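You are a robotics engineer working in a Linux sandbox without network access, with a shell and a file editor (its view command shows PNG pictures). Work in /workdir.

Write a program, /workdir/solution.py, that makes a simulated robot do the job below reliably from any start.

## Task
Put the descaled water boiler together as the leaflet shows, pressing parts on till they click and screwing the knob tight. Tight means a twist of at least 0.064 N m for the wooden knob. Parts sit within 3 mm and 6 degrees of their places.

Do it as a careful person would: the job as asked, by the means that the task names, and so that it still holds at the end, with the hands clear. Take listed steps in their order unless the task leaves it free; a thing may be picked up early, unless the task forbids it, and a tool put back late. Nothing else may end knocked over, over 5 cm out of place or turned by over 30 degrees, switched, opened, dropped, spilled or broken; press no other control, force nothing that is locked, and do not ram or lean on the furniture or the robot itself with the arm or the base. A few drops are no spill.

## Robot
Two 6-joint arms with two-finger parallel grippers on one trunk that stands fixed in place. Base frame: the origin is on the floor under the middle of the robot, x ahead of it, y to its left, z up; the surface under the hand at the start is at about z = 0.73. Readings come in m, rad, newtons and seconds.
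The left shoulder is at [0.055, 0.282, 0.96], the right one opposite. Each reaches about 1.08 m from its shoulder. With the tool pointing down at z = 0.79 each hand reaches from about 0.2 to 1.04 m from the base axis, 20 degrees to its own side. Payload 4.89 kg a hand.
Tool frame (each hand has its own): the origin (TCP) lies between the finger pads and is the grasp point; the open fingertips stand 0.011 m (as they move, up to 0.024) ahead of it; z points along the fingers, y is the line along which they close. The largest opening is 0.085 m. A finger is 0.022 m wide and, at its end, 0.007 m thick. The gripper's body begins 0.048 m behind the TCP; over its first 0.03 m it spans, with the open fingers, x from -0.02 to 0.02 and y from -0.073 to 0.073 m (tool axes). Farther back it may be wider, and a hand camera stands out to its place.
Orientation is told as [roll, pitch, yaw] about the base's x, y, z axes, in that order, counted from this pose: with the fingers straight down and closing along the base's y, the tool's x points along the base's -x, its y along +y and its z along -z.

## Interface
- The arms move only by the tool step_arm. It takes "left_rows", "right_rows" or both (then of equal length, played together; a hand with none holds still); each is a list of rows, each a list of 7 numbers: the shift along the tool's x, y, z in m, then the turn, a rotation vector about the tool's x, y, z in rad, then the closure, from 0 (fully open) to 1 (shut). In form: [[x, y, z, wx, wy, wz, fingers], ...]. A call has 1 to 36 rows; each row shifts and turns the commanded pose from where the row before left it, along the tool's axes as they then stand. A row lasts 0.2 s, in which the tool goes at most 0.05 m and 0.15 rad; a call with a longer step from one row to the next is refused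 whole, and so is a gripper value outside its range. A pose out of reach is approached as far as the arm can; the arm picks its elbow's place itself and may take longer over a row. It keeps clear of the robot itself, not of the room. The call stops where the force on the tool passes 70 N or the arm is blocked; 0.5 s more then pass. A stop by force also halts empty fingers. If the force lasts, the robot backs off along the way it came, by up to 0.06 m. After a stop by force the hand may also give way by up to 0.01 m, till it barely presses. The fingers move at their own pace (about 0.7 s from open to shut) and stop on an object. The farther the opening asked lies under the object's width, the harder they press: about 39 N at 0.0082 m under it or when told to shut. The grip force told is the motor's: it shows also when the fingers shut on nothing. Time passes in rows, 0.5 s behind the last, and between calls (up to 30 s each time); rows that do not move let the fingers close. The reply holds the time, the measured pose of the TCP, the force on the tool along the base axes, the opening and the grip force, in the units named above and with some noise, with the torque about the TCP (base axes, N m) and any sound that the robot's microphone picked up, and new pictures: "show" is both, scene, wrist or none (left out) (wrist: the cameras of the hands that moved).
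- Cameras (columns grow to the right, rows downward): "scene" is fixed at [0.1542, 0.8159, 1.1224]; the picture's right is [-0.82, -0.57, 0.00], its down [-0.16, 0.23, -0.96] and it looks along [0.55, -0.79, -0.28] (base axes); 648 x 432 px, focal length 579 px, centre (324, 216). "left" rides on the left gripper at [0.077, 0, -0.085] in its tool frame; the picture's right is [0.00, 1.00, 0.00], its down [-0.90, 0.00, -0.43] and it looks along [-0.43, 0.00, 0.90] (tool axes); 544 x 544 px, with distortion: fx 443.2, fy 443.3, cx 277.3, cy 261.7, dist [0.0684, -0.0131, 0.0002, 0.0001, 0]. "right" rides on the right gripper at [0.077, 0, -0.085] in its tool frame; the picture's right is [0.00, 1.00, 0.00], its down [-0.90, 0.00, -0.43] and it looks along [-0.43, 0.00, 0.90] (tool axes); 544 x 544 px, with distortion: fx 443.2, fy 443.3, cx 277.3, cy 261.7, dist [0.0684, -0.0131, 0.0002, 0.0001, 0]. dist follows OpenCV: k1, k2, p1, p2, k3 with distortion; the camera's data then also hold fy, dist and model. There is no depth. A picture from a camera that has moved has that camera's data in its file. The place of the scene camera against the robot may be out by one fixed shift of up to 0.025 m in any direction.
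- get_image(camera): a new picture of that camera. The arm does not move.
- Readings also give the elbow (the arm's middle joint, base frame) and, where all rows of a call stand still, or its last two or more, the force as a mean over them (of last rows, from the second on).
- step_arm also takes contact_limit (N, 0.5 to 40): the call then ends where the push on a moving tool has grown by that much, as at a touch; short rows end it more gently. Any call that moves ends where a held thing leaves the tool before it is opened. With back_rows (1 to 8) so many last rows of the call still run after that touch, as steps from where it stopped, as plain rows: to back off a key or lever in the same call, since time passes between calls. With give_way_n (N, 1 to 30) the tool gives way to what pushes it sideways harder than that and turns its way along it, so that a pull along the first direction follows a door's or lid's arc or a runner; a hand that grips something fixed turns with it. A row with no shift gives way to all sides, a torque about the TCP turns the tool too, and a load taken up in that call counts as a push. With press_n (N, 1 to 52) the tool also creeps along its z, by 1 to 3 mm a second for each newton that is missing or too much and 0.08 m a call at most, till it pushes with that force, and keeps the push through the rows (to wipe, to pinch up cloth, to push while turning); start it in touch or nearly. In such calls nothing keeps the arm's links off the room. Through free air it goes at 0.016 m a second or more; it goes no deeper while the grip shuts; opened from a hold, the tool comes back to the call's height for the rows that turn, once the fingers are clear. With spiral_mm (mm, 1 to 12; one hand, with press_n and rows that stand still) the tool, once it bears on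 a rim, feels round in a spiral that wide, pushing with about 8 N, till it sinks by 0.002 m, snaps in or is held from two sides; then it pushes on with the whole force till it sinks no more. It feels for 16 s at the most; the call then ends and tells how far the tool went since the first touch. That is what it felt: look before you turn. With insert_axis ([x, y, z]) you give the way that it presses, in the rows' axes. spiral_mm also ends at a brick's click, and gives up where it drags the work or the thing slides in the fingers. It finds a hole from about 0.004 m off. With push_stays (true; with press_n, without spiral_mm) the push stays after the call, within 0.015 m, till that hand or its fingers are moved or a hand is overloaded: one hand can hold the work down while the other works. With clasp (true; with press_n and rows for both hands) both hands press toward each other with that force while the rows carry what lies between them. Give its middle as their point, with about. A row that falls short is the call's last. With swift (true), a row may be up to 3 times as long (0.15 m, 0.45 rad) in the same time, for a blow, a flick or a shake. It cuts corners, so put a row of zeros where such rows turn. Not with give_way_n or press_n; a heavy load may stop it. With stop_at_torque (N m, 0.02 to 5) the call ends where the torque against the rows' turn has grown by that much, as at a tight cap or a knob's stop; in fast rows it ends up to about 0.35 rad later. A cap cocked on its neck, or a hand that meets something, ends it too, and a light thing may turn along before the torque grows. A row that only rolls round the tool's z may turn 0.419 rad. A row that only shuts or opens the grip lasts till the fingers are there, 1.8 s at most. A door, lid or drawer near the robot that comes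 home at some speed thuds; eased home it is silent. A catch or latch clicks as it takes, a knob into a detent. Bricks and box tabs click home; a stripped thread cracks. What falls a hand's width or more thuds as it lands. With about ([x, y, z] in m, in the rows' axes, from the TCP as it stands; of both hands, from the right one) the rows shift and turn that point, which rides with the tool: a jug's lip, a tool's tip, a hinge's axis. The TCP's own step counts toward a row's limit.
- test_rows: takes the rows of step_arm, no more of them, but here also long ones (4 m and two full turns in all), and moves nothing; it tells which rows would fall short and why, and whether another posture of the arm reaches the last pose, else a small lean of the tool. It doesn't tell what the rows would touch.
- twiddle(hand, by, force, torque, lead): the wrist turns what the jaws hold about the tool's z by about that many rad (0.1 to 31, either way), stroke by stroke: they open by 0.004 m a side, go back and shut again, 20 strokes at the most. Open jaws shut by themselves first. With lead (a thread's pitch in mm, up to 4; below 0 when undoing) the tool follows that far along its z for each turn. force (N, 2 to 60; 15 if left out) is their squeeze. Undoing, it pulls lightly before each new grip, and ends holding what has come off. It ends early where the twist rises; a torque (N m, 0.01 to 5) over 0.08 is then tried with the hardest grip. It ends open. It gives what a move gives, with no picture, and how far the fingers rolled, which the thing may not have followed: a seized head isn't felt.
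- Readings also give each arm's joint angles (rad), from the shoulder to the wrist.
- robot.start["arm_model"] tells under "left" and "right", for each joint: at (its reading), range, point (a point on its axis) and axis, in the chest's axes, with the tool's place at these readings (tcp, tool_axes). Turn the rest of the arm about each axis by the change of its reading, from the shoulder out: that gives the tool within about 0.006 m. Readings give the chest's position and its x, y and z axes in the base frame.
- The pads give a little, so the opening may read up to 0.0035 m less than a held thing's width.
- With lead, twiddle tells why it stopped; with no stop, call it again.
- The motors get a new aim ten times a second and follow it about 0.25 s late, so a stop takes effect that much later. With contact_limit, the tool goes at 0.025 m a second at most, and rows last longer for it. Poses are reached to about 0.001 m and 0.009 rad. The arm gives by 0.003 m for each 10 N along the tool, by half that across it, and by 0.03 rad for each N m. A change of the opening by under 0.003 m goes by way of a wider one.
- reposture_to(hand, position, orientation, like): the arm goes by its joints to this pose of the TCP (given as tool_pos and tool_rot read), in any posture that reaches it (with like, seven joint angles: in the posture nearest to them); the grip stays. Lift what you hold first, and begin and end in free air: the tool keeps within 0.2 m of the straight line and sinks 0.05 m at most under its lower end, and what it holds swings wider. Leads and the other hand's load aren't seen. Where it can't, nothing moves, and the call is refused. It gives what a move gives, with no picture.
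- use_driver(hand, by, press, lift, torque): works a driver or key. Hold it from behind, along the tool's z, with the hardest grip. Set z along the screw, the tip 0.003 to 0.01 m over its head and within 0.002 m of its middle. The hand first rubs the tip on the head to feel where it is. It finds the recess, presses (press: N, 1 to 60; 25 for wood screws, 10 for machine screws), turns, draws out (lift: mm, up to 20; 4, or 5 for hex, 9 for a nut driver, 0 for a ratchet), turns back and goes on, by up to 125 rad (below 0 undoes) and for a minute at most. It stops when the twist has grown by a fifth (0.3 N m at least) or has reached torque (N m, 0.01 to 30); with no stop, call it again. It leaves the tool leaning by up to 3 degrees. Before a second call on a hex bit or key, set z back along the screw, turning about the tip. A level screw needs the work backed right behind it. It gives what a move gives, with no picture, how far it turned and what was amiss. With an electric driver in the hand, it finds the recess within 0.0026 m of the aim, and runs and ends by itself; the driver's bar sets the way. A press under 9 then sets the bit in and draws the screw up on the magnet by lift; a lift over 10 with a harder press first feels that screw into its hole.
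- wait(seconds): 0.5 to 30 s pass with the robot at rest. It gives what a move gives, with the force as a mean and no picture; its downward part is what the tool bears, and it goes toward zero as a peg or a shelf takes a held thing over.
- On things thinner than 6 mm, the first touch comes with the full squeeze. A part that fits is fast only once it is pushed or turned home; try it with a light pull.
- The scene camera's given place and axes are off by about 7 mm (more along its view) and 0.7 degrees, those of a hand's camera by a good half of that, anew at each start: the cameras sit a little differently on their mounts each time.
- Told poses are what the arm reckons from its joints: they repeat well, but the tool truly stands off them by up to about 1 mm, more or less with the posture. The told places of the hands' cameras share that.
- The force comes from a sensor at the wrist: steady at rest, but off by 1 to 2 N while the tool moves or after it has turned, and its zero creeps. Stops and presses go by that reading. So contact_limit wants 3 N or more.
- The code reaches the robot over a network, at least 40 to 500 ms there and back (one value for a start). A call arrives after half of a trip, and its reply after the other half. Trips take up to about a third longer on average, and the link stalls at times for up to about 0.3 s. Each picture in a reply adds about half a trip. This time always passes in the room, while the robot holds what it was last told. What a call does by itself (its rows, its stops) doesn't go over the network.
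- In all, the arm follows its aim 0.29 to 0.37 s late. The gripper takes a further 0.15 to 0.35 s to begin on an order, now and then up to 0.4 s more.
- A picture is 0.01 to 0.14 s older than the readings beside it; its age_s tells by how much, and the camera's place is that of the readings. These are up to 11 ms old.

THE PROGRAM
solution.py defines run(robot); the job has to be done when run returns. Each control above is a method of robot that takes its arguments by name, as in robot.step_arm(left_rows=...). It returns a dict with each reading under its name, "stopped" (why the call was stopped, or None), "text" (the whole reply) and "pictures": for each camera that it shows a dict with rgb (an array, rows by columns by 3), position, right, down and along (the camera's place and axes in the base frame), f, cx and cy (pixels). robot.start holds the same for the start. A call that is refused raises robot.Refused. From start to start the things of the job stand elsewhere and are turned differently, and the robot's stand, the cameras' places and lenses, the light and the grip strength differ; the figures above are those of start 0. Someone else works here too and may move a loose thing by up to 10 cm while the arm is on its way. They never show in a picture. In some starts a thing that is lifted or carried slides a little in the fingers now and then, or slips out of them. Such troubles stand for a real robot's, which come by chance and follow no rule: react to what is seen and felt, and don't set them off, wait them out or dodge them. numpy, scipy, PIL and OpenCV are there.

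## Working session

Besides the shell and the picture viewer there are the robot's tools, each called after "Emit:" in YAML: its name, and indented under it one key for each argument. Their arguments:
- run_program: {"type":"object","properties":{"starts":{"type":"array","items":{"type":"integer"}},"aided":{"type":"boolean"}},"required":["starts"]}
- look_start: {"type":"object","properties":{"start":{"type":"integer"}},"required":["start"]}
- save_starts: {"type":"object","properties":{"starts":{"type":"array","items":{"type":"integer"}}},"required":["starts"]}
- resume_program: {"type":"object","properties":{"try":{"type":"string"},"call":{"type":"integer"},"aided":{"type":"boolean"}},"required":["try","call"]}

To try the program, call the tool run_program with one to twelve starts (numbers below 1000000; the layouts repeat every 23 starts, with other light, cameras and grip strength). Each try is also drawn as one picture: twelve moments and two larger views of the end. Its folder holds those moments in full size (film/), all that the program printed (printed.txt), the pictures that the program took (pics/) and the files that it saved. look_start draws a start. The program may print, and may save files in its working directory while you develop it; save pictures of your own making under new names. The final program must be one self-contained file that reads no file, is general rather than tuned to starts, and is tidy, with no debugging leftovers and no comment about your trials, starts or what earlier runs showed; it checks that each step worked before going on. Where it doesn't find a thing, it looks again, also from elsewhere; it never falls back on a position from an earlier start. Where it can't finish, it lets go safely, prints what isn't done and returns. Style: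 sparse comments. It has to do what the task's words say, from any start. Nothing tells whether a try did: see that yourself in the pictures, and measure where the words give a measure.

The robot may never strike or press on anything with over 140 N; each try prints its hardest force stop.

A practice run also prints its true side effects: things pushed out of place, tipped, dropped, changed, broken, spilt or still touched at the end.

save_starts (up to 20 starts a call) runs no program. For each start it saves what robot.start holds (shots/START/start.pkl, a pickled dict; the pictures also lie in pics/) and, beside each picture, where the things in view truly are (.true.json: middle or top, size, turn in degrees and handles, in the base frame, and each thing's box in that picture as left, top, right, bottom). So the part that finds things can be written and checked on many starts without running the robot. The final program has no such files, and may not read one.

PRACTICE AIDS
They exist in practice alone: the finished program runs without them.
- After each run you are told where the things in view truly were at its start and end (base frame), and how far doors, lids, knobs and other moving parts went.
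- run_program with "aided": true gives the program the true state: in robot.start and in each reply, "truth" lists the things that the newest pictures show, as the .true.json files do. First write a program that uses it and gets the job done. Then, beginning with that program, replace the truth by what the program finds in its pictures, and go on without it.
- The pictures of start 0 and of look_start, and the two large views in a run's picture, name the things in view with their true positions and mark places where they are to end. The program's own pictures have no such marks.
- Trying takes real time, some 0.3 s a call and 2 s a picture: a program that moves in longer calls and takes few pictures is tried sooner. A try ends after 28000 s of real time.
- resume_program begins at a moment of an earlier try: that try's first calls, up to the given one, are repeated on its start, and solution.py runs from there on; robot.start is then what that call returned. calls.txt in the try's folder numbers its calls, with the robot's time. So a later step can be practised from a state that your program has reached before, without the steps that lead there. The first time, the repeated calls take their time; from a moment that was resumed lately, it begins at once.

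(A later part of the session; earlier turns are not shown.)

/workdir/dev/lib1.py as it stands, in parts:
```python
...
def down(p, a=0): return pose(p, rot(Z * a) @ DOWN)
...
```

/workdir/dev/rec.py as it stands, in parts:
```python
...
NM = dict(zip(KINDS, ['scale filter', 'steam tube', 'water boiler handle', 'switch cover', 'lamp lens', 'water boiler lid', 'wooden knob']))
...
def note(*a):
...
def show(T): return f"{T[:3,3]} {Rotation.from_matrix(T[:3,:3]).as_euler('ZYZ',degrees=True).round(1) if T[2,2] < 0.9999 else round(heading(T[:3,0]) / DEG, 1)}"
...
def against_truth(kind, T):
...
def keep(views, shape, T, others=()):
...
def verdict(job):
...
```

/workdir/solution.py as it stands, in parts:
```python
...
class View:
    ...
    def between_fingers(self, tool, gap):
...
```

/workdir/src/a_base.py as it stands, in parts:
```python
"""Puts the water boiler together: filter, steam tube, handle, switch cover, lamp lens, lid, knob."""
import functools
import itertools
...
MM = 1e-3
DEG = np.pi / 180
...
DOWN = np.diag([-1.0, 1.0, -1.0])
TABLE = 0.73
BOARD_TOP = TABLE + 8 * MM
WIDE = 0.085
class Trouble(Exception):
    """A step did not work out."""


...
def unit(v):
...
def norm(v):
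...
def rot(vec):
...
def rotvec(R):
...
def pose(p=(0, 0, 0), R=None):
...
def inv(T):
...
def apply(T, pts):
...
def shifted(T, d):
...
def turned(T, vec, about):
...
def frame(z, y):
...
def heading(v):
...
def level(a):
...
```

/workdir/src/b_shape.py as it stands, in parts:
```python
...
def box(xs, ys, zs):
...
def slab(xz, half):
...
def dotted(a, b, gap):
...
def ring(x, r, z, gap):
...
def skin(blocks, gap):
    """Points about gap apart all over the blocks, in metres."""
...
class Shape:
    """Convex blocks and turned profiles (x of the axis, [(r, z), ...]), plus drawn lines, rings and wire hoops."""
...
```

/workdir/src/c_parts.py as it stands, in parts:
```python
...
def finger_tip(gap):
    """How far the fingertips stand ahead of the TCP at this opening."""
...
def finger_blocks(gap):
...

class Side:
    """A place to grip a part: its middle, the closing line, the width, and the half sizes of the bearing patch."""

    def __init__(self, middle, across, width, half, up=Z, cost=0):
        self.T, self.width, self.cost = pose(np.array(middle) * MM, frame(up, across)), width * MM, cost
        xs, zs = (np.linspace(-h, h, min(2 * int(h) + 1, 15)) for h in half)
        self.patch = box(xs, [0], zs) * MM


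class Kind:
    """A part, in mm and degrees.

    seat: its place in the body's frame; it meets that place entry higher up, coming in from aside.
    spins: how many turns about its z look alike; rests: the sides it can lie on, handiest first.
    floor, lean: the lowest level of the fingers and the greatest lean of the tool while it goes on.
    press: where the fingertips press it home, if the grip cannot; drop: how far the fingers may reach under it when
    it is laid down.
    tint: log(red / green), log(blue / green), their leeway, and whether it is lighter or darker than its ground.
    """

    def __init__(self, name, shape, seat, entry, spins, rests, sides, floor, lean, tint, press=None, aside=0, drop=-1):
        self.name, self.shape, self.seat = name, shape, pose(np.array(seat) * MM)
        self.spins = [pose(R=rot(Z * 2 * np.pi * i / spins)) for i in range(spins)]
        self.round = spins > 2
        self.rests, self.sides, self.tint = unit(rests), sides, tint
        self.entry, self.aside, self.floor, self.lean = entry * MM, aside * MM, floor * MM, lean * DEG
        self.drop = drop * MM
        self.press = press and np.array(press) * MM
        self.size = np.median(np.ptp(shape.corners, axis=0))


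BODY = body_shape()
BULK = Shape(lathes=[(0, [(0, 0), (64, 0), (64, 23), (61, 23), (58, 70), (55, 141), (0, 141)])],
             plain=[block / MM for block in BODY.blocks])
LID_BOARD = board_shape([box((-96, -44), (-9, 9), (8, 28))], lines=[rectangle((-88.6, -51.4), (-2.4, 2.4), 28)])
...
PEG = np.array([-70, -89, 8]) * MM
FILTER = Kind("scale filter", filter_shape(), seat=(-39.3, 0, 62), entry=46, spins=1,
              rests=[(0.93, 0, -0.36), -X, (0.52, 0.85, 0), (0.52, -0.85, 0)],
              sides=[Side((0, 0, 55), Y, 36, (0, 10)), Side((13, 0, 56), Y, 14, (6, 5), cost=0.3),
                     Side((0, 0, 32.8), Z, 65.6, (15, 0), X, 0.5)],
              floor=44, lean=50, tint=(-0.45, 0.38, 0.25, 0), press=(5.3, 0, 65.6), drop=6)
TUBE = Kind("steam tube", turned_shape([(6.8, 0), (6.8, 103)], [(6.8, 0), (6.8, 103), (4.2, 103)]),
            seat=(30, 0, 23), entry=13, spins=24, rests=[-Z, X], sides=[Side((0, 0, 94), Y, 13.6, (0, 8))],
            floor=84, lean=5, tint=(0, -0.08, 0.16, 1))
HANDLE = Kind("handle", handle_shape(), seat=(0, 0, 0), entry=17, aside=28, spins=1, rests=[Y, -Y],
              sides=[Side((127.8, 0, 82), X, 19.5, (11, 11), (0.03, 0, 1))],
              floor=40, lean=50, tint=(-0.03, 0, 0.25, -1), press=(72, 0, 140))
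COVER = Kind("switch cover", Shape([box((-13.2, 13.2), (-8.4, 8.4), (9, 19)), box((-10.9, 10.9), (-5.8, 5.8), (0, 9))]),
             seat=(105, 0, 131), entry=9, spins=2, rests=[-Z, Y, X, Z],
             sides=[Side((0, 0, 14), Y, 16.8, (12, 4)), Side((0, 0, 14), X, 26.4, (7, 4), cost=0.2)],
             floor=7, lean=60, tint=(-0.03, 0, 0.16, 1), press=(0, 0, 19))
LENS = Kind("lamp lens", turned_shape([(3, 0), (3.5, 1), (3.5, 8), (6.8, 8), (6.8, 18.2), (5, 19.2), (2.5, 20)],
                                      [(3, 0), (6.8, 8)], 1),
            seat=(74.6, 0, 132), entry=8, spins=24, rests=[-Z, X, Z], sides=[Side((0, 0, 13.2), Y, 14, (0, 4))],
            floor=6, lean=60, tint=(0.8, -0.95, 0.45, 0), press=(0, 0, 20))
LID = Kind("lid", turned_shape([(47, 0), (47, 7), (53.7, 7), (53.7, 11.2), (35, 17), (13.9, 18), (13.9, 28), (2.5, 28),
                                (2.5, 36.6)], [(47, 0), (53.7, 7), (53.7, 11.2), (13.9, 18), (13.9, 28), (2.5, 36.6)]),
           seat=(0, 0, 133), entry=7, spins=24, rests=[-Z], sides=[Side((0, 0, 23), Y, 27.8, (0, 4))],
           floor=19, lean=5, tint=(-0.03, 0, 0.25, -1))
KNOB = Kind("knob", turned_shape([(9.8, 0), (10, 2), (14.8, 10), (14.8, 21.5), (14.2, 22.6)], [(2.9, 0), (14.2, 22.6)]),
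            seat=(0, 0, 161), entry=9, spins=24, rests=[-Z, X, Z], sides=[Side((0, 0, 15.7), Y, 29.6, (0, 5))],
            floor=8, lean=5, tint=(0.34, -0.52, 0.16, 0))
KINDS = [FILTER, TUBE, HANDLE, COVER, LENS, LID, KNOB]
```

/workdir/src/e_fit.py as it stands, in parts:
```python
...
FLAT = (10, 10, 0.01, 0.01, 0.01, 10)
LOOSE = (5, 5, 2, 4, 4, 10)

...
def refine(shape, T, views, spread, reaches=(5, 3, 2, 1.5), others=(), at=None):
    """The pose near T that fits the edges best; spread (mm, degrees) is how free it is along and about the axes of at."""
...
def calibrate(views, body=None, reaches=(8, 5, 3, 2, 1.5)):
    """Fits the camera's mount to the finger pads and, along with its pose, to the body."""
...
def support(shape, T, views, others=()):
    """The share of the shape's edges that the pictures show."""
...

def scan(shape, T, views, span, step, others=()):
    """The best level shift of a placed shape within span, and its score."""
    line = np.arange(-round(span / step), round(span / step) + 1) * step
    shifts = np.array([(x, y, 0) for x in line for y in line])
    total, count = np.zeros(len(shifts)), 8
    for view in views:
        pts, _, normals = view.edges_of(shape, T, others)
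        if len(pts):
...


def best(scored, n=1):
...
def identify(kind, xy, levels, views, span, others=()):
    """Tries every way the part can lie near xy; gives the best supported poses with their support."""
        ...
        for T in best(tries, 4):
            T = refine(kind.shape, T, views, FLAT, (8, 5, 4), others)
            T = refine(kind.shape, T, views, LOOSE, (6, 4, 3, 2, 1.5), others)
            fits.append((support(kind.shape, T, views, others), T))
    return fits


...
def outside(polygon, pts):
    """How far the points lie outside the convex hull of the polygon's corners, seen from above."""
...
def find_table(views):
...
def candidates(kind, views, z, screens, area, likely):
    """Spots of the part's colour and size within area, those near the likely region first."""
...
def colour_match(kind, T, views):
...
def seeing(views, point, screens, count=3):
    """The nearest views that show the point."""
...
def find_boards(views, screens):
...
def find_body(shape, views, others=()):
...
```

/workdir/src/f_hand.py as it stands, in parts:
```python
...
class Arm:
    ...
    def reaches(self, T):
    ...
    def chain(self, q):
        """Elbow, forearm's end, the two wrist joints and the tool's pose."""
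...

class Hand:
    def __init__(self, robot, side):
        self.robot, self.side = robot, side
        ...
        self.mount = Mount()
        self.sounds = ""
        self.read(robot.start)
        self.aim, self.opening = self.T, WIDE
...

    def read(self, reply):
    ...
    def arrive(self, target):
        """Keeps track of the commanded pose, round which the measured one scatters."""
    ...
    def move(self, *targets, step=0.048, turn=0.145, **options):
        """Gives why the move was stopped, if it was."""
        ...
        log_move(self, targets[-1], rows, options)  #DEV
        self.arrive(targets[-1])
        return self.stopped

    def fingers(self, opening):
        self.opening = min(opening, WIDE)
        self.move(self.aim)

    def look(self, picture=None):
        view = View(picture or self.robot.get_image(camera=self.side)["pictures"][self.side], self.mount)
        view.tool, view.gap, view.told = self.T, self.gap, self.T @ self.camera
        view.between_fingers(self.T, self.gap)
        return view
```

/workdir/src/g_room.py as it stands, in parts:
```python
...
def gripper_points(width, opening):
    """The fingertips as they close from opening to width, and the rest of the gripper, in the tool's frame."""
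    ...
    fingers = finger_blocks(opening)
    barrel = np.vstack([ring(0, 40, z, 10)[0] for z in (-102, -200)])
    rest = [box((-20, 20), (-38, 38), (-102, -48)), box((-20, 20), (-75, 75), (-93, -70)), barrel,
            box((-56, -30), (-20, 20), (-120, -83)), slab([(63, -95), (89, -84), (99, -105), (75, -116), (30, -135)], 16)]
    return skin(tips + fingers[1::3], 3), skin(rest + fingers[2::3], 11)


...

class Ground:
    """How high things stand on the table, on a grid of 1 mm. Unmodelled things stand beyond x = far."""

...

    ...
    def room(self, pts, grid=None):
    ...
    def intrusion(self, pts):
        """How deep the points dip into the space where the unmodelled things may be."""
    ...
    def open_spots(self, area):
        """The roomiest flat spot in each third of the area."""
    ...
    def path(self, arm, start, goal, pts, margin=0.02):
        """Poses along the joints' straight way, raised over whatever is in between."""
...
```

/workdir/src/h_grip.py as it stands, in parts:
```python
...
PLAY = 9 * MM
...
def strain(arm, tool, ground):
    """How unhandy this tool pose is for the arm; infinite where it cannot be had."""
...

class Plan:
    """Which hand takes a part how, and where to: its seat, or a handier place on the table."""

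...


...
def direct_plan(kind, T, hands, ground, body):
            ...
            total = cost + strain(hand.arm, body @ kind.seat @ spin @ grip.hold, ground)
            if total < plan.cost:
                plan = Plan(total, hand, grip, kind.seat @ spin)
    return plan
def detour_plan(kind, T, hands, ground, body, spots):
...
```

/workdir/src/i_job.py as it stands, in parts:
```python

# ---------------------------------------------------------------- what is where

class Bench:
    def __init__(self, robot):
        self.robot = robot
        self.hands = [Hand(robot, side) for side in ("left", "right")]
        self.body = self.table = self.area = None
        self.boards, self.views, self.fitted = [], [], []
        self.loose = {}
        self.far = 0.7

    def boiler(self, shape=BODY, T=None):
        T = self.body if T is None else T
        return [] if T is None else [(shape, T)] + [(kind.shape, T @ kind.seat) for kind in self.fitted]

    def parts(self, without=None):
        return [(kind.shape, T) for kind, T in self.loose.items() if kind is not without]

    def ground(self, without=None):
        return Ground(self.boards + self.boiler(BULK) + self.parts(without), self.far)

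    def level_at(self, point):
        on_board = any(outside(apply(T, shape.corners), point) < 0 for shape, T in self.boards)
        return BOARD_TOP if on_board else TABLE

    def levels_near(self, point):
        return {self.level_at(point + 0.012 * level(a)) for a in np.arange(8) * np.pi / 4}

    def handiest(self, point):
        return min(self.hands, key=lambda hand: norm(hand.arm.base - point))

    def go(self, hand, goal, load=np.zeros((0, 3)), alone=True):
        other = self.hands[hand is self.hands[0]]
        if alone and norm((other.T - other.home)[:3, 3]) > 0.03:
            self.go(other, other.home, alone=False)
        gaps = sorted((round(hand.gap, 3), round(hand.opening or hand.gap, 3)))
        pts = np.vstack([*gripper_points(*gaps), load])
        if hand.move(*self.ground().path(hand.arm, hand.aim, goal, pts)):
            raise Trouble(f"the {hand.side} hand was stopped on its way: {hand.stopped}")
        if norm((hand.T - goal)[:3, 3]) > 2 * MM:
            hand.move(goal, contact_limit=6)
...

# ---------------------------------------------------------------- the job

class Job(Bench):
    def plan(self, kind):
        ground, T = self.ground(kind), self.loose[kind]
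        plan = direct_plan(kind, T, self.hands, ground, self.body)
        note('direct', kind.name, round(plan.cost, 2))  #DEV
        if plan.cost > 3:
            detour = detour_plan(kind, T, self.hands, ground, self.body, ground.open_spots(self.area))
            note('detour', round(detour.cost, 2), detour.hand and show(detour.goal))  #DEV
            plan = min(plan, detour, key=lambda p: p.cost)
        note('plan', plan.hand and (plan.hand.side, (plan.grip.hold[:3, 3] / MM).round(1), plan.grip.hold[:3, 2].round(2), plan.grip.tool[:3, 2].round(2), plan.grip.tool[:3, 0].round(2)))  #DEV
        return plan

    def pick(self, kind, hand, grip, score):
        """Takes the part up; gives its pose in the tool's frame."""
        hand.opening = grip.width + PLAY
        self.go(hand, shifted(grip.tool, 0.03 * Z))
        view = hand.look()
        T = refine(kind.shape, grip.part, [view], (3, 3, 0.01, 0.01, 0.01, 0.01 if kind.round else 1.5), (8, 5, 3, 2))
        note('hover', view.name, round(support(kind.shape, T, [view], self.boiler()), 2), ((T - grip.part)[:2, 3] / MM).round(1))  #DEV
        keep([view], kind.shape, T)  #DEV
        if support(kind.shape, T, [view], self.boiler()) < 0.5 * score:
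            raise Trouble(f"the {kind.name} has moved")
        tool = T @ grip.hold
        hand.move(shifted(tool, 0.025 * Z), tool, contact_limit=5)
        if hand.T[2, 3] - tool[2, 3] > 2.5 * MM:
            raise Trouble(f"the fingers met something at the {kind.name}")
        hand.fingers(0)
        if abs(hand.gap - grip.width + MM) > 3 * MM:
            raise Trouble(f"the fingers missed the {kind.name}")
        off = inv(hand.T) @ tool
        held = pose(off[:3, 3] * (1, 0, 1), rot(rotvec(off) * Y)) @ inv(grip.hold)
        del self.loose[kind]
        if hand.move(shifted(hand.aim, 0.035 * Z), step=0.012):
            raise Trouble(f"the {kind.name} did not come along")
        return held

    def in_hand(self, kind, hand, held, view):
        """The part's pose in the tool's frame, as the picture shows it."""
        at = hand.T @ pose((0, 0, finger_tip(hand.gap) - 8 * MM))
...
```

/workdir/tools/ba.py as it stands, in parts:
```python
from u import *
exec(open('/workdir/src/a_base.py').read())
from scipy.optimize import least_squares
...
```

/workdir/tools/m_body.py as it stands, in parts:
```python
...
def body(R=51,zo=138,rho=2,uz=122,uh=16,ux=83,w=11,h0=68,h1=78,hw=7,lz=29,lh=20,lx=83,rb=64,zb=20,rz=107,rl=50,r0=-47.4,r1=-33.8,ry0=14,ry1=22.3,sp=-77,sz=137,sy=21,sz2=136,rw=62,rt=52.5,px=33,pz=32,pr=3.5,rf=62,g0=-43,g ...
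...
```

```bash
cd /workdir && cp -r src /tmp/src_011 && python3 - <<'E'
import re
def sub(f,a,b,n=1):
    s=open(f).read(); assert s.count(a)>=1,(f,a); open(f,'w').write(s.replace(a,b,n))

open('src/b_shape.py','a').write('''

class Group:
    """Several placed shapes taken as one."""

    def __init__(self, members):
        self.members = members
        self.pieces = [apply(T, piece) for shape, T in members for piece in shape.pieces]
        self.corners = np.vstack(self.pieces)
        self.middle = members[0][0].middle

    def hides(self, pts, eye):
        return np.any([shape.hides(apply(inv(T), pts), apply(inv(T), eye)) for shape, T in self.members], 0)

    def outline(self, eye):
        outlines = [(T, *shape.outline(apply(inv(T), eye))) for shape, T in self.members]
        pts = np.vstack([apply(T, p) for T, p, _ in outlines])
        tans = np.vstack([t @ T[:3, :3].T for T, _, t in outlines])
        seen = ~self.hides(pts, eye)
        return pts[seen], tans[seen]
''')

sub('src/c_parts.py','''class Side:''','''def palm_blocks():
    barrel = np.vstack([ring(0, 40, z, 10)[0] for z in (-102, -200)])
    camera = slab([(63, -95), (89, -84), (99, -105), (75, -116), (30, -135)], 16)
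    return [box((-20, 20), (-38, 38), (-102, -48)), box((-20, 20), (-75, 75), (-93, -70)),
            box((-56, -30), (-20, 20), (-120, -83)), barrel, camera]


class Side:''')
sub('src/g_room.py','''    barrel = np.vstack([ring(0, 40, z, 10)[0] for z in (-102, -200)])
    rest = [box((-20, 20), (-38, 38), (-102, -48)), box((-20, 20), (-75, 75), (-93, -70)), barrel,
            box((-56, -30), (-20, 20), (-120, -83)), slab([(63, -95), (89, -84), (99, -105), (75, -116), (30, -135)], 16)]
    return skin(tips + fingers[1::3], 3), skin(rest + fingers[2::3], 11)
''','''    return skin(tips + fingers[1::3], 3), skin(palm_blocks() + fingers[2::3], 11)
''')
sub('src/g_room.py','''class Ground:''','''def arm_balls(arm, T):
    """Centres and radii of balls that cover the arm and its gripper."""
    joints = np.vstack([arm.base, arm.chain(arm.joints(T))[0], apply(T, -0.15 * Z)])
    links = np.vstack([joints] + [dotted(a, b, 0.05)[0] for a, b in zip(joints, joints[1:])])
    hand = apply(T, [(0, 0, -0.1), (0.07, 0, -0.1), (-0.02, 0, -0.1), *box([0], (-0.035, 0.035), (-0.07, -0.01))])
    return np.vstack([links, hand]), np.repeat([0.062, 0.042], [len(links), len(hand)])


def clearance(a, b):
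    return (norm(a[0][:, None] - b[0]) - a[1][:, None] - b[1]).min()


class Ground:''')

# kinds
sub('src/c_parts.py','''    press: where the fingertips press it home, if the grip cannot; drop: how far the fingers may reach under it when
    it is laid down.''','''    press: where the fingertips press it home; drop: how far the fingers may reach under it when it is laid down.''')
sub('src/c_parts.py','tint, press=None, aside=0','tint, press, aside=0')
sub('src/c_parts.py','''        self.drop = drop * MM
        self.press = press and np.array(press) * MM
''','''        self.drop, self.press = drop * MM, np.array(press) * MM
''')
sub('src/c_parts.py','floor=84, lean=5, tint=(0, -0.08, 0.16, 1))','floor=84, lean=5, tint=(0, -0.08, 0.16, 1), press=(0, 0, 103))')
sub('src/c_parts.py','floor=19, lean=5, tint=(-0.03, 0, 0.25, -1))','floor=19, lean=5, tint=(-0.03, 0, 0.25, -1), press=(0, 0, 36.6))')
sub('src/c_parts.py','floor=8, lean=5, tint=(0.34, -0.52, 0.16, 0))','floor=8, lean=5, tint=(0.34, -0.52, 0.16, 0), press=(0, 0, 22.6))')
sub('src/c_parts.py','seat=(0, 0, 0), entry=17','seat=(0, 0, 0), entry=18')

# scan along any two axes
sub('src/e_fit.py','''def scan(shape, T, views, span, step, others=()):
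    """The best level shift of a placed shape within span, and its score."""
    line = np.arange(-round(span / step), round(span / step) + 1) * step
    shifts = np.array([(x, y, 0) for x in line for y in line])''','''def scan(shape, T, views, span, step, others=(), axes=(X, Y)):
    """The best shift of a placed shape along two axes within span, and its score."""
    line = np.arange(-round(span / step), round(span / step) + 1) * step
    shifts = box(line, line, [0])[:, :2] @ np.array(axes)''')
sub('src/e_fit.py','''            T = refine(kind.shape, T, views, FLAT, (8, 5, 4), others)
            T = refine(kind.shape, T, views, LOOSE, (6, 4, 3, 2, 1.5), others)
            fits.append((support(kind.shape, T, views, others), T))
''','''            T = refine(kind.shape, T, views, FLAT, (8, 5, 4), others)
            for spread, doubt in ((LEVEL, 0), (LOOSE, 0.06)):
                fit = refine(kind.shape, T, views, spread, (6, 4, 3, 2, 1.5), others)
                fits.append((support(kind.shape, fit, views, others) - doubt, fit))
''')
sub('src/e_fit.py','LOOSE = (5, 5, 2, 4, 4, 10)','LEVEL = (5, 5, 2, 0.01, 0.01, 10)\nLOOSE = (5, 5, 2, 4, 4, 10)')

# hand
sub('src/f_hand.py','''class Hand:
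''','''class Load:
    """A part in a hand: its pose in the tool's frame, and where it was taken from."""

    def __init__(self, kind, held, width, origin):
        self.kind, self.held, self.width, self.origin = kind, held, width, origin


class Hand:
''')
sub('src/f_hand.py','''        self.sounds = ""
''','''        self.sounds, self.load = "", None
''')
sub('src/f_hand.py','''        self.arrive(targets[-1])
        return self.stopped
''','''        self.arrive(targets[-1])
        if self.load and ("left the tool" in self.stopped or self.gap < 0.3 * self.load.width):
            name, self.load = self.load.kind.name, None
            raise Trouble(f"the {name} slipped out of the fingers")
        return self.stopped
''')
sub('src/f_hand.py','''    def look(self''','''    def bulk(self):
        gaps = sorted((round(self.gap, 3), round(self.opening or self.gap, 3)))
        load = [apply(self.load.held, self.load.kind.shape.corners)] if self.load else []
        return np.vstack([*gripper_points(*gaps), *load])

    def carried(self):
        return [(self.load.kind.shape, self.T @ self.load.held)] if self.load else []

    def look(self''')
sub('src/f_hand.py','''        view.between_fingers(self.T, self.gap)
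''','''        view.between_fingers(self.T, self.gap)
        view.screens += self.carried()
''')

# planner: keep the gripper off the rim
sub('src/h_grip.py','''class Plan:''','''def stop_short(kind, tool, width):
    """How far above its seat the part has to stay for the opening gripper, given in the body's frame, to clear the rim."""
    pts = apply(tool, np.vstack(gripper_points(width, width + PLAY)))
    over = norm(pts[:, :2]) < 0.06 if kind is HANDLE else norm(pts[:, :2]) > 0.047
    return (0.141 - pts[over, 2]).max(initial=-0.01)


class Plan:''')
sub('src/h_grip.py','''            if total < plan.cost:
                plan = Plan(total, hand, grip, kind.seat @ spin)''','''            if total < plan.cost and stop_short(kind, kind.seat @ spin @ grip.hold, grip.width) < kind.slack:
                plan = Plan(total, hand, grip, kind.seat @ spin)''')
sub('src/c_parts.py','tint, press, aside=0','tint, press, slack=0, aside=0')
sub('src/c_parts.py','self.drop, self.press = drop * MM, np.array(press) * MM','self.press, self.slack, self.drop = np.array(press) * MM, slack * MM, drop * MM')
sub('src/c_parts.py','''    press: where the fingertips press it home; drop:''','''    press: where the fingertips press it home; slack: how high over its seat it may be let go.
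    drop:''')
sub('src/c_parts.py','press=(5.3, 0, 65.6), drop=6','press=(5.3, 0, 65.6), slack=38, drop=6')
sub('src/c_parts.py','press=(0, 0, 19))','press=(0, 0, 19), slack=3.5)')
sub('src/c_parts.py','press=(0, 0, 20))','press=(0, 0, 20), slack=3.5)')
E
python3 - <<'E'
s=open('/workdir/src/i_job.py').read()
open('/workdir/src/i_bench.py','w').write('''

# ---------------------------------------------------------------- what is where

class Bench:
    def __init__(self, robot):
        self.robot = robot
        self.hands = [Hand(robot, side) for side in ("left", "right")]
        self.body = self.table = self.area = None
        self.boards, self.views, self.fitted = [], [], []
        self.loose = {}
        self.far = 0.7

    def whole(self, shape=BODY):
        return Group([(shape, pose())] + [(kind.shape, kind.seat) for kind in self.fitted])

    def boiler(self, shape=BODY):
        return [] if self.body is None else [(self.whole(shape), self.body)]

    def parts(self, without=None):
        return [(kind.shape, T) for kind, T in self.loose.items() if kind is not without]

    def ground(self, without=None):
        return Ground(self.boards + self.boiler(BULK) + self.parts(without), self.far)

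    def level_at(self, point):
        on_board = any(outside(apply(T, shape.corners), point) < 0 for shape, T in self.boards)
        return BOARD_TOP if on_board else TABLE

    def levels_near(self, point):
        return {self.level_at(point + 0.012 * level(a)) for a in np.arange(8) * np.pi / 4}

    def handiest(self, point):
        return min(self.hands, key=lambda hand: norm(hand.arm.base - point))

    def other(self, hand):
        return self.hands[hand is self.hands[0]]

    def go(self, hand, goal, alone=True):
        if alone:
            self.park(self.other(hand))
        if hand.move(*self.ground().path(hand.arm, hand.aim, goal, hand.bulk())):
            raise Trouble(f"the {hand.side} hand was stopped on its way")
        if norm((hand.T - goal)[:3, 3]) > 2 * MM:
            hand.move(goal, contact_limit=6)

    def park(self, *hands):
        for hand in sorted(hands, key=lambda hand: -hand.T[2, 3]):
            if norm((hand.T - hand.home)[:3, 3]) > 0.03:
                self.go(hand, hand.home, alone=False)

    def survey(self, shift=0.0):
        """Pictures of the whole table, both hands sweeping side by side."""
        self.views = []
        for x, y in ((0.72, 0), (0.72, 0.21), (0.52, 0.21), (0.52, 0), (0.52, -0.21), (0.72, -0.21)):
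            goals = [pose((x + shift, y + side, 1.08), DOWN) for side in (0.22, -0.22)]
            rows = {}
            for hand, goal in zip(self.hands, goals):
                hand.opening = 0 if hand.load else WIDE
                rows[hand.side + "_rows"] = hand.rows([goal])
            n = max(map(len, rows.values()))
            reply = self.robot.step_arm(**{name: r + [[0.0] * 6 + r[0][6:]] * (n - len(r)) for name, r in rows.items()})
            for hand, goal in zip(self.hands, goals):
                hand.read(reply)
                hand.arrive(goal)
                self.views.append(hand.look())

    def take_stock(self):
        """Finds the boiler, the boards and the loose parts in the survey's pictures."""
        score, T = find_body(self.whole(), self.views)
        if score < 0.3:
            raise Trouble("the body is not to be seen")
        self.body = T
        self.boards = find_boards(self.views, self.boiler(BULK))
        note('boards', [show(T) for _, T in self.boards], 'body', round(score, 2), show(self.body))  #DEV
        if self.area is None:
            self.area = np.vstack([apply(T, shape.corners) for shape, T in self.boards])
            self.far = np.mean([T[0, 3] for _, T in self.boards]) + 0.13
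        self.loose = {}
        taken = self.fitted + [hand.load.kind for hand in self.hands if hand.load]
        for kind in (FILTER, TUBE, LID, HANDLE, KNOB, LENS, COVER):
            if kind not in taken:
                self.spot(kind, self.views)

    def first_look(self, shift):
        starts = [hand.look(self.robot.start["pictures"][hand.side]) for hand in self.hands]
        self.survey(shift)
        for i, view in enumerate(starts):
            calibrate([view] + self.views[i::2], reaches=(30, 20, 12, 8, 5, 3, 2))
        self.table = find_table(self.views)
        self.take_stock()
        for hand in self.hands[::-1]:
            self.body = calibrate(self.see_body(hand, 3), self.body)

    def look_round(self, shift=0.0):
        self.park(*self.hands)
        self.survey(shift)
        self.take_stock()

    def spot(self, kind, views, shun=()):
        """Looks for the part in the pictures and notes where it lies."""
        self.loose.pop(kind, None)
        screens = self.boiler(BULK) + self.parts()
        spots = candidates(kind, views, TABLE + 0.02, screens, self.table, self.area)
        if kind is TUBE:
            spots = [apply(T, PEG + 0.05 * Z) for shape, T in self.boards if shape is LID_BOARD] + spots
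        top = 0.33
        for point in spots:
            near = seeing(views, point, self.boiler(BULK))
            if top > 0.55 or not near or any(norm((point - p)[:2]) < 0.02 for p in shun):
                continue
            span = 0.3 * np.ptp(kind.shape.corners, axis=0).max() + 0.008
            fits = identify(kind, point, [self.level_at(point)], near, span, self.boiler(BULK))
            score, T = max(fits, key=lambda fit: fit[0])
            score *= colour_match(kind, T, near) * (1 if len(near) > 1 else 0.85)
            note('spot', kind.name, point, round(score, 2), len(near))  #DEV
            if score > top:
                top, self.loose[kind] = score, T

    def close_views(self, hand, point, rise, count):
        """Pictures of a point from several sides."""
        ground, pts = self.ground(), np.vstack(gripper_points(WIDE, WIDE))
        ahead, options, views = unit((point - hand.arm.base) * (1, 1, 0)), [], []
        roll, around = hand.arm.joints(hand.T)[5], apply(inv(self.body), point + ring(0, 0.015, 0, 1)[0])
        for lean, turn in itertools.product((0, 0.3, 0.6), np.arange(16) * np.pi / 8):
            R = rot(np.cross(ahead, Z) * lean) @ rot(Z * turn) @ DOWN
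            T = pose(point - rise * R[:, 2], R)
            lift = max(0.03 - ground.room(apply(T, pts)), ground.intrusion(apply(T, pts)), 0)
            T = shifted(T, lift * Z)
            if hand.arm.reaches(np.array([T, shifted(T, 0.06 * Z)])).all():
                eye = (T @ hand.camera)[:3, 3]
                hidden = point[2] < TABLE + 0.1 and self.whole().hides(around, apply(inv(self.body), eye)).mean() > 0.3
                options.append((3 * lean + 8 * lift + 3 * hidden + 0.15 * abs(hand.arm.joints(T)[5] - roll), T, eye))
        if not options:
            raise Trouble(f"the {hand.side} hand cannot get a view")
        hand.opening = WIDE
        for _ in range(count):
            _, T, _ = min(options, key=lambda o: o[0] + 25 * sum(max(0.115 - norm(o[2] - v.eye), 0) for v in views))
            self.go(hand, T)
            views.append(hand.look())
        return views

    def onlooker(self, hand):
        """Brings the other hand to where its camera shows the top and the bottom of the part in this one."""
        other, ground, pts = self.other(hand), self.ground(), np.vstack(gripper_points(WIDE, WIDE))
        (shape, T), = hand.carried()
        point = (apply(T, shape.middle) + apply(self.body, BODY.middle)) / 2
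        busy, options = arm_balls(hand.arm, hand.T), []
        leans = [0 * Z] + [lean * level(a) for lean in (0.3, 0.6) for a in np.arange(8) * np.pi / 4]
        for lean, turn, distance in itertools.product(leans, np.arange(12) * np.pi / 6, (0.29, 0.35, 0.42)):
            R = rot(lean) @ rot(Z * turn) @ DOWN
            ray = R @ other.camera[:3, :3] @ unit((0, -0.15, 1))
            tool = pose(point - distance * ray - R @ other.camera[:3, 3], R)
            if ground.room(apply(tool, pts)) > 0.03 and tool[2, 3] > TABLE + 0.18 and other.arm.reaches(tool):
                spare = clearance(arm_balls(other.arm, tool), busy)
                cost = strain(other.arm, tool, ground) + 8 * distance + 3 * (ray @ T[:3, 1]) ** 2 + 30 * max(0.07 - spare, 0)
                if spare > 0.04 and cost < np.inf:
                    options.append((-cost, (cost, tool)))
        screens = Group([(Shape(plain=finger_blocks(hand.gap) + palm_blocks()), hand.T), (BULK, self.body)])
        ranked = []
        for cost, tool in best(options, 60):
            eye = (tool @ other.camera)[:3, 3]
            edges = shape.outline(apply(inv(T), eye))[0]
            heights = edges[~screens.hides(apply(T, edges), eye), 2] - shape.middle[2]
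            ranked.append((-cost - sum(60 / (15 + (s * heights > 0.03).sum()) for s in (-1, 1)), tool))
        other.opening = WIDE
        for tool in best(ranked, 20):
            if all(clearance(arm_balls(other.arm, via), busy) > 0.02 for via in ground.path(other.arm, other.aim, tool, pts)):
                self.go(other, tool, alone=False)
                return other
        return hand

    def track_body(self, views, enough=0.42):
        """Updates the boiler's pose if it is still about where it was."""
        whole = self.whole()

        def fit(T):
            T = refine(whole, T, views, (2, 2, 0.01, 0.01, 0.01, 1.5), (8, 5, 3, 2, 1.5))
            return support(whole, T, views), T

        score, T = fit(self.body)
        if score < 0.5:
            tries = [scan(whole, self.body @ pose(R=rot(Z * a * DEG)), views, 0.014, MM) for a in range(-24, 25, 3)]
            score, T = max([(score, T), *map(fit, best(tries, 2))], key=lambda pair: pair[0])
        note('body', views[0].name, round(score, 2), ((T - self.body)[:2, 3] / MM).round(1), round(rotvec(inv(self.body) @ T)[2] / DEG, 1))  #DEV
        keep(views, BODY, T)  #DEV
        if score > enough:
            self.body = T
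        return score > enough

    def see_body(self, hand, count=2):
        for shift in (0.0, -0.06, None):
            views = self.close_views(hand, self.body[:3, 3] + 0.14 * Z, 0.11, count)
            if self.track_body(views):
                return views
            if shift is not None:
                self.look_round(shift)
        raise Trouble("the body is not to be seen")

    def inspect(self, kind, enough):
        """Measures from close by how the part lies; gives how well it shows, or 0 if it is not there."""
        point = apply(self.loose[kind], kind.shape.middle)
        views = self.close_views(self.handiest(point), point, 0.05 + 0.6 * np.ptp(kind.shape.corners, axis=0).max(), 2)
        fits = identify(kind, point, self.levels_near(point), views, 0.008, self.boiler())
        score, T = max(fits, key=lambda fit: fit[0])
        note('close', kind.name, views[0].name, sorted({(round(a, 2), round(U[2, 2], 1)) for a, U in fits})[::-1][:4], round(colour_match(kind, T, views), 2), show(T), against_truth(kind, T))  #DEV
        keep(views, kind.shape, T)  #DEV
        if score * colour_match(kind, T, views) > enough:
            self.loose[kind] = T
            return score
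        self.spot(kind, views)
        return 0

    def see_part(self, kind):
        """Finds the part, looking over the whole table again if it is not where it was."""
        for shift, enough in ((None, 0.48), (0.0, 0.46), (-0.06, 0.42), (0.04, 0.38)):
            if shift is not None:
                self.look_round(shift)
            shun = []
            while kind in self.loose and len(shun) < 3:
                shun.append(apply(self.loose[kind], kind.shape.middle))
                score = self.inspect(kind, enough)
                if score:
                    return score
                if kind not in self.loose and shift is not None:
                    self.spot(kind, self.views, shun)
        raise Lost(f"the {kind.name} is not to be found")
''')
open('/workdir/src/j_job.py','w').write('''

# ---------------------------------------------------------------- the job

class Job(Bench):
    def awkwardness(self, body, ground):
        """How unhandy this place of the body is for the parts that are still to go on."""
        handle = apply(body, HANDLE.shape.corners)
        outline = apply(body, self.whole(BULK).corners)
        cost = 12 * ground.intrusion(handle)
        for kind, T in self.loose.items():
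            bulk = np.vstack([outline, handle]) if KINDS.index(kind) > KINDS.index(HANDLE) else outline
            cost += 80 * max(0.045 - outside(bulk, apply(T, kind.shape.corners)).min(), 0)
            if kind is HANDLE:
                up = np.sign(T[2, 1]) * Y
                tools = [pose((0.128, 0.013 * up[1], 0.09), frame(-up - Z, -up[1] * X))]
            else:
                top = apply(kind.seat, kind.press) + 0.01 * Z
                tools = [pose(top, rot(Z * a) @ DOWN) for a in (0, np.pi)]
            cost += min(6, *(strain(hand.arm, body @ tool, ground) + 1.5 * (hand is not self.handiest(T[:3, 3]))
                             for hand in self.hands for tool in tools))
        return cost

    def arrange(self, effort):
        """Slides and turns the body to a handier place if that gains more than the effort."""
        ground = Ground(self.boards + self.parts(), self.far)
        limit = self.awkwardness(self.body, ground) - effort
        note('awkward', round(limit + effort, 2))  #DEV
        if limit < 1:
            return False
        pts = skin([piece / MM for piece in self.whole(BULK).pieces if piece[:, 2].min() < 0.11], 7) + 3 * MM * Z
        shifts = [0 * Z] + [r * level(a) for r in (0.04, 0.09) for a in np.arange(2, 7) * np.pi / 4]
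        ways = []
        for shift, turn in itertools.product(shifts, np.arange(-6, 7) * np.pi / 6):
            way = [shifted(self.body, t * shift) @ pose(R=rot(Z * t * turn)) for t in np.linspace(0, 1, 25)]
            if outside(self.table, way[-1][:3, 3]) < -0.1 and all(ground.room(apply(T, pts), ground.near) > 0 for T in way[2:]):
                cost = self.awkwardness(way[-1], ground) + 0.2 * abs(turn) + 6 * norm(shift)
                if cost < limit:
                    ways.append((-cost, (cost, way)))
        if LID in self.fitted:
            width, holds = 0.0278, [pose(0.176 * Z, rot(Z * a) @ DOWN) for a in np.arange(8) * np.pi / 4]
        else:
            width, holds = 0.004, [pose(0.0525 * level(a * DEG) + 0.149 * Z, frame(-Z, s * level(a * DEG)))
                                   for a in (-100, -65, 65, 100) for s in (-1, 1)]
        moves = []
        for (cost, way), hand, hold in itertools.product(best(ways, 6), self.hands, holds):
            tools = np.array(way) @ hold
            cost += max(strain(hand.arm, tool, ground) for tool in tools[::6])
            if cost < np.inf and abs(np.diff(hand.arm.joints(tools)[:, 5])).max() < 1:
                moves.append((-cost, (hand, tools, way[-1])))
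        for hand, tools, goal in best(moves):
            note('arrange', hand.side, show(self.body), show(goal), round(self.awkwardness(goal, ground), 2))  #DEV
            self.shift_body(hand, tools, width, goal)
        return bool(moves)

    def shift_body(self, hand, tools, width, goal):
        hand.opening, before = width + 0.02, self.body
        self.go(hand, shifted(tools[0], 0.07 * Z))
        if not self.track_body([hand.look()]) or norm((self.body - before)[:3, 3]) > 5 * MM:
            self.see_body(hand)
            raise Trouble("the body has moved")
        tools = self.body @ inv(before) @ tools
        if hand.move(shifted(tools[0], 0.03 * Z), tools[0], contact_limit=5):
            raise Trouble("the fingers met something at the body")
        hand.fingers(0)
        if not hand.move(*(shifted(tool, 0.01 * Z) for tool in tools), step=0.005, turn=0.08, contact_limit=12):
            hand.move(tools[-1], step=0.003)
        moved = hand.T @ inv(tools[0]) @ self.body
        self.body = pose((*moved[:2, 3], TABLE), rot(Z * heading(moved[:3, 0])))
        self.release(hand, Z, 0.02)
        self.see_body(hand)

    def plan(self, kind):
        ground, T = self.ground(kind), self.loose[kind]
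        plan = direct_plan(kind, T, self.hands, ground, self.body)
        note('direct', kind.name, round(plan.cost, 2))  #DEV
        if plan.cost > 3:
            detour = detour_plan(kind, T, self.hands, ground, self.body, ground.open_spots(self.area))
            note('detour', round(detour.cost, 2), detour.hand and show(detour.goal))  #DEV
            plan = min(plan, detour, key=lambda p: p.cost)
        note('plan', plan.hand and (plan.hand.side, (plan.grip.hold[:3, 3] / MM).round(1), plan.grip.hold[:3, 2].round(2), plan.grip.tool[:3, 2].round(2), plan.grip.tool[:3, 0].round(2)))  #DEV
        return plan

    def pick(self, kind, hand, grip, score):
        hand.opening = grip.width + PLAY
        self.go(hand, shifted(grip.tool, 0.03 * Z))
        view = hand.look()
        T = refine(kind.shape, grip.part, [view], (3, 3, 0.01, 0.01, 0.01, 0.01 if kind.round else 1.5), (8, 5, 3, 2))
        note('hover', view.name, round(support(kind.shape, T, [view], self.boiler()), 2), ((T - grip.part)[:2, 3] / MM).round(1))  #DEV
        keep([view], kind.shape, T)  #DEV
        if support(kind.shape, T, [view], self.boiler()) < 0.5 * score:
            raise Trouble(f"the {kind.name} has moved")
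        tool = T @ grip.hold
        hand.move(shifted(tool, 0.025 * Z), tool, contact_limit=5)
        if hand.T[2, 3] - tool[2, 3] > 2.5 * MM:
            raise Trouble(f"the fingers met something at the {kind.name}")
        hand.fingers(0)
        if abs(hand.gap - grip.width) > 3.5 * MM:
            raise Trouble(f"the fingers missed the {kind.name}")
        off = inv(hand.T) @ tool
        hand.load = Load(kind, pose(off[:3, 3] * (1, 0, 1), rot(rotvec(off) * Y)) @ inv(grip.hold), grip.width, T)
        del self.loose[kind]
        hand.move(shifted(hand.aim, 0.035 * Z), step=0.012)

    def in_hand(self, hand, view):
        """Measures how the part sits in the fingers, where it may have slid."""
        (shape, before), = hand.carried()
        at = hand.T @ pose((0, 0, finger_tip(hand.gap) - 8 * MM))
        tries = [scan(shape, turned(before, a * DEG * at[:3, 1], at[:3, 3]), [view], 0.012, MM, axes=at[:3, ::2].T)
                 for a in range(-32, 33, 4)]
        fits = []
        for T, doubt, free in [(before, 0, 1)] + [(T, 0.1, 3) for T in (before, *best(tries, 3))]:
            T = refine(shape, T, [view], (free, 0.3, 0.4 * free, 0.2, 0.7 * free, 0.3), (8, 5, 3, 2), at=at)
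            fits.append((support(shape, T, [view]) - doubt, T))
        score, T = max(fits, key=lambda fit: fit[0])
        D = inv(at) @ T @ inv(before) @ at  #DEV
        note('in hand', view.name, [round(f[0], 2) for f in fits], (D[:3, 3] / MM).round(1), (rotvec(D) / DEG).round(1), against_truth(hand.load.kind, T))  #DEV
        keep([view], shape, T)  #DEV
        if score < 0.25:
            raise Trouble(f"the {hand.load.kind.name} sits askew in the fingers")
        hand.load.held = inv(hand.T) @ T

    def from_aside(self, hand, view):
        """Measures the held part in the other hand's picture, which shows its lean better."""
        (shape, before), = hand.carried()
        view.screens += [(Shape(plain=finger_blocks(hand.gap) + palm_blocks()), hand.T), (shape, before)]
        at = hand.T @ pose((0, 0, finger_tip(hand.gap) - 8 * MM))
        fits = [refine(shape, turned(before, a * DEG * at[:3, 1], at[:3, 3]), [view], (1, 1, 1, 0.3, 3, 0.3),
                       (5, 3, 2, 1.5), self.boiler(), at) for a in range(-6, 7, 3)]
        T, = best([(support(shape, T, [view], self.boiler()), T) for T in fits])
        D = inv(at) @ T @ inv(before) @ at  #DEV
        note('aside', view.name, round(support(shape, T, [view], self.boiler()), 2), (D[:3, 3] / MM).round(1), (rotvec(D) / DEG).round(1), against_truth(hand.load.kind, T))  #DEV
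        keep([view], shape, T)  #DEV
        hand.load.held = inv(hand.T) @ T

    def release(self, hand, away, play=PLAY):
        hand.load = None
        hand.fingers(hand.gap + play)
        hand.move(shifted(hand.aim, 0.035 * away), step=0.012)

    def put_down(self, hand, goal):
        load = hand.load
        self.go(hand, shifted(goal @ inv(load.held), 0.02 * Z))
        with contextlib.suppress(Trouble):
            self.in_hand(hand, hand.look())
        tool = goal @ inv(load.held)
        hand.move(shifted(tool, 0.012 * Z))
        hand.move(shifted(tool, -0.003 * Z), step=1.2 * MM, contact_limit=3)
        self.loose[load.kind] = goal
        self.release(hand, Z)

    def present(self, hand, seat):
        """Brings the part to just above its place, checking the body and the grip on the way."""
        load, kind = hand.load, hand.load.kind
        high, low = max(0.155 - apply(seat, kind.shape.corners)[:, 2].min(), kind.entry + 0.03), kind.entry + 4 * MM

        def tool(aside, up):
            T = self.body @ shifted(seat, (aside, 0, up)) @ inv(load.held)
            if not hand.arm.reaches(T) or stop_short(kind, seat @ inv(load.held), load.width) > kind.slack + 2 * MM:
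                raise Trouble(f"the {kind.name} cannot go on as it is held")
            return T

        def look(watcher, enough):
            view = watcher.look()
            (self.in_hand if watcher is hand else self.from_aside)(hand, view)
            return self.track_body([view], enough)

        for _ in range(3):
            watcher = hand
            self.go(hand, tool(kind.aside, high))
            if kind is HANDLE:
                self.in_hand(hand, hand.look())
                there = not hand.move(tool(kind.aside, high), tool(kind.aside, low), contact_limit=4)
                watcher = self.onlooker(hand) if there else hand
                there = there and look(watcher, 0.2 if watcher is hand else 0.4)
            else:
                there = look(hand, 0.42)
            if there and not hand.move(tool(kind.aside, low), tool(0, low), contact_limit=4) and look(watcher, 0.2):
                return
            self.withdraw(hand)
            self.look_round()
        raise Trouble(f"the {kind.name} cannot be brought to its place")

    def withdraw(self, hand):
        """Takes the held part up and off the boiler."""
        kind = hand.load.kind
        self.park(self.other(hand))
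        aside, off, up = (inv(self.body @ kind.seat) @ hand.T @ hand.load.held)[:3, 3]
        if np.hypot(aside, off) < 0.04:
            clear = shifted(hand.aim, max(kind.entry + 5 * MM - up, 0) * Z)
            hand.move(clear, shifted(clear, max(kind.aside - aside, 0) * self.body[:3, 0]), step=0.006)

    def insert(self, hand, seat):
        """Feels for the opening and lets the part in as far as the fingers allow; tells if they allow all of it."""
        load, kind = hand.load, hand.load.kind
        tool = self.body @ seat @ inv(load.held)
        short = stop_short(kind, seat @ inv(load.held), load.width)
        for r, a in [(0, 0)] + [(r, a) for r, n in ((1.2, 6), (2.4, 10)) for a in np.arange(n) * 2 * np.pi / n]:
            aside = r * MM * level(a)
            hand.move(shifted(tool, aside + (kind.entry + 2.5 * MM) * Z))
            hand.move(shifted(tool, aside + max(short, MM) * Z), step=0.8 * MM, contact_limit=3 if kind is KNOB else 6)
            over = hand.T[2, 3] - tool[2, 3]
            note('probe', r, round(a, 1), 'over', round(over / MM, 1), 'short', round(short / MM, 1), ((hand.T - tool)[:2, 3] / MM).round(1), hand.sounds)  #DEV
            if self.catch_thread(hand) if kind is KNOB else not hand.stopped or over < max(kind.entry - 8 * MM, kind.entry / 2):
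                return short < 0
        raise Trouble(f"the {kind.name} does not go in")

    def push(self, hand, level):
        """Presses down, harder each time, till the part snaps; the tool is then at about that level."""
        for force in (10, 22, 38):
            if "snap" not in hand.sounds:
                hand.move(shifted(hand.aim, (level - hand.aim[2, 3] - force * 0.6 * MM) * Z), step=1.2 * MM, contact_limit=force)
                note('push', force, round((hand.T[2, 3] - level) / MM, 1), hand.sounds)  #DEV
                if hand.T[2, 3] < level - 3 * MM:
                    break

    def press(self, kind, hand):
        """Presses the part home with the shut fingertips."""
        ground = self.ground()
        tool = min((pose(apply(kind.seat, kind.press) + finger_tip(0) * Z, rot(Z * a) @ DOWN) for a in (0, np.pi)),
                   key=lambda T: strain(hand.arm, self.body @ T, ground))
        self.loose[kind] = shifted(self.body @ kind.seat, kind.entry * Z)
        self.go(hand, shifted(self.body @ tool, (kind.entry + 0.025) * Z))
        view = hand.look()
        view.screens.append((kind.shape, self.body @ kind.seat))
        self.track_body([view])
        T = refine(kind.shape, self.body @ kind.seat, [view], (0.2, 0.2, 5, 0.5, 0.5, 0.5), (12, 8, 5, 3, 2), self.boiler())  #DEV
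        note('sits', view.name, round(support(kind.shape, T, [view], self.boiler()), 2), ((inv(self.body @ kind.seat) @ T)[:3, 3] / MM).round(1))  #DEV
        keep([view], kind.shape, T, self.boiler())  #DEV
        tool = self.body @ tool
        hand.fingers(0)
        hand.move(shifted(tool, 5 * MM * Z), contact_limit=4)
        self.push(hand, tool[2, 3])
        over = hand.T[2, 3] - tool[2, 3]
        hand.move(shifted(hand.aim, 0.04 * Z))
        return over

    def catch_thread(self, hand):
        """Turns the knob under a light push, then tries with a light pull whether the thread has taken it."""
        turn = min(hand.arm.high[5] - hand.arm.flip[1] * hand.arm.joints(hand.T)[5], 2.5)
        start = hand.T
        hand.move(hand.aim @ pose(R=rot(Z * turn)), press_n=4)
        hand.move(shifted(hand.T, 4 * MM * Z), step=0.6 * MM, contact_limit=3)
        note('thread', turn, hand.stopped, (hand.T - start)[:3, 3] / MM)  #DEV
        return bool(hand.stopped)

    def screw(self, hand):
        hand.load = None
        for _ in range(5):
            hand.read(self.robot.twiddle(hand=hand.side, by=20, lead=0.8, force=30, torque=0.12))
            note('twiddle', (hand.T[:3, 3] - self.body[:3, 3]) / MM, hand.stopped, hand.reply.get('fingers rolled'), hand.sounds)  #DEV
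            if hand.stopped:
                break
        hand.aim, hand.opening = hand.T, hand.gap
        return "twist" in hand.stopped

    def put_on(self, hand, seat):
        kind = hand.load.kind
        self.present(hand, seat)
        hand.sounds = ""
        free = self.insert(hand, seat)
        done = kind is KNOB and self.screw(hand)
        if free and kind not in (FILTER, HANDLE, KNOB):
            self.push(hand, (self.body @ seat @ inv(hand.load.held))[2, 3])
        self.release(hand, -hand.T[:3, 2])
        if kind is not KNOB and "snap" not in hand.sounds:
            done = abs(self.press(kind, hand)) < MM and kind is FILTER
        if not (done or "snap" in hand.sounds):
            raise Lost(f"the {kind.name} did not go home")
        self.loose.pop(kind, None)
        self.fitted.append(kind)
        after(self, hand, kind)  #DEV

    def attempt(self, kind):
        score = self.see_part(kind)
        plan = self.plan(kind)
        if plan.cost > 4 and self.arrange(1 if plan.hand is None else 2):
            return
        if plan.hand is None:
            raise Trouble(f"there is no way to take the {kind.name}")
        self.pick(kind, plan.hand, plan.grip, score)
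        (self.put_on if plan.direct else self.put_down)(plan.hand, plan.goal)

    def back_off(self):
        """Lays down what is held and lifts the hands."""
        for hand in self.hands:
            if hand.load:
                with contextlib.suppress(Trouble):
                    self.withdraw(hand)
                    self.put_down(hand, hand.load.origin)
            if hand.T[2, 3] < 0.95 or hand.load:
                self.release(hand, Z)

    def persist(self, step, done, tries):
        for _ in range(tries):
            try:
                step()
                if done():
                    return
            except (Trouble, self.robot.Refused) as trouble:
                print(f"trying again: {trouble}")
                note('TROUBLE', trouble)  #DEV
                self.back_off()
        raise Lost("too many tries")


def run(robot):
    job = Job(robot)
    try:
        job.first_look(0)
        job.persist(lambda: job.arrange(2), lambda: True, 3)
        for kind in KINDS:
            job.persist(lambda: job.attempt(kind), lambda: kind in job.fitted, 4)
    except Lost as reason:
        print(f"giving up: {reason}")
        note('LOST', reason)  #DEV
    job.park(*job.hands)
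    verdict(job)  #DEV
''')
import os; os.remove('/workdir/src/i_job.py')
def sub(f,a,b,n=1):
    s=open(f).read(); assert s.count(a)>=1,(f,a); open(f,'w').write(s.replace(a,b,n))
sub('/workdir/src/a_base.py','import functools','import contextlib\nimport functools')
sub('/workdir/src/a_base.py','''    """A step did not work out."""
''','''    """A step did not work out; it can be tried again."""


class Lost(Exception):
    """The job cannot be finished."""
''')
open('/workdir/dev/rec.py','a').write('''def after(job, hand, kind):
    pass
''')
open('/workdir/dev/e8.py','w').write('''
def after(job, hand, kind):
    if kind is FILTER:
        g = job.ground()
        tool = min((job.body @ pose((-0.0245, 0, 0.115 + finger_tip(0.014)), rot(Z * a) @ DOWN) for a in (0, np.pi)), key=lambda T: strain(hand.arm, T, g))
        hand.opening = 0.022
        job.go(hand, shifted(tool, 0.04 * Z))
        hand.move(tool, contact_limit=4); hand.fingers(0)
        note('PULL')
        for i in range(4):
            hand.move(shifted(hand.aim, 1.5 * MM * Z))
        hand.look(); note('PULLED', _truth.get(NM[kind]), _truth.get('water boiler body'))
        hand.move(tool, step=0.002)
        job.release(hand, Z, 0.008)
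''')
E
./build.sh dev/rec.py dev/e8.py; python3 -m pyflakes solution.py 2>/dev/null; cat tools/t6.py | head -40
```

```text
from L import *
ims=[]
for s in (3,6):
    V=load(rundir(6,s))[:10]; t=truth(s)
    for v in V: t.update(v.truth)
    V[0].mount.offset,V[1].mount.offset,B=pickle.load(open(f'../v/cal{s}.pkl','rb')); scr=[(BULK,B)]
    im=np.dstack([np.nan_to_num(table_map(V,[np.float32(v.rgb[...,c]) for v in V],TABLE+.02,scr)[1]) for c in (2,1,0)]); ims.append(bright(np.uint8(im)))
    for k in (COVER,HANDLE):
        pts,l=table_map(V,[likeness(v,k.tint) for v in V],TABLE+.02,scr); im=cv2.cvtColor(np.uint8(np.nan_to_num(l)*255),cv2.COLOR_GRAY2BGR)
        c=(np.array(t[NM[k]]['centre'])-pts[0,0])/0.003; cv2.circle(im,(int(c[1]),int(c[0])),12,(0,0,255)); ims.append(im)
mont(ims,'../v/a.png',3)
```

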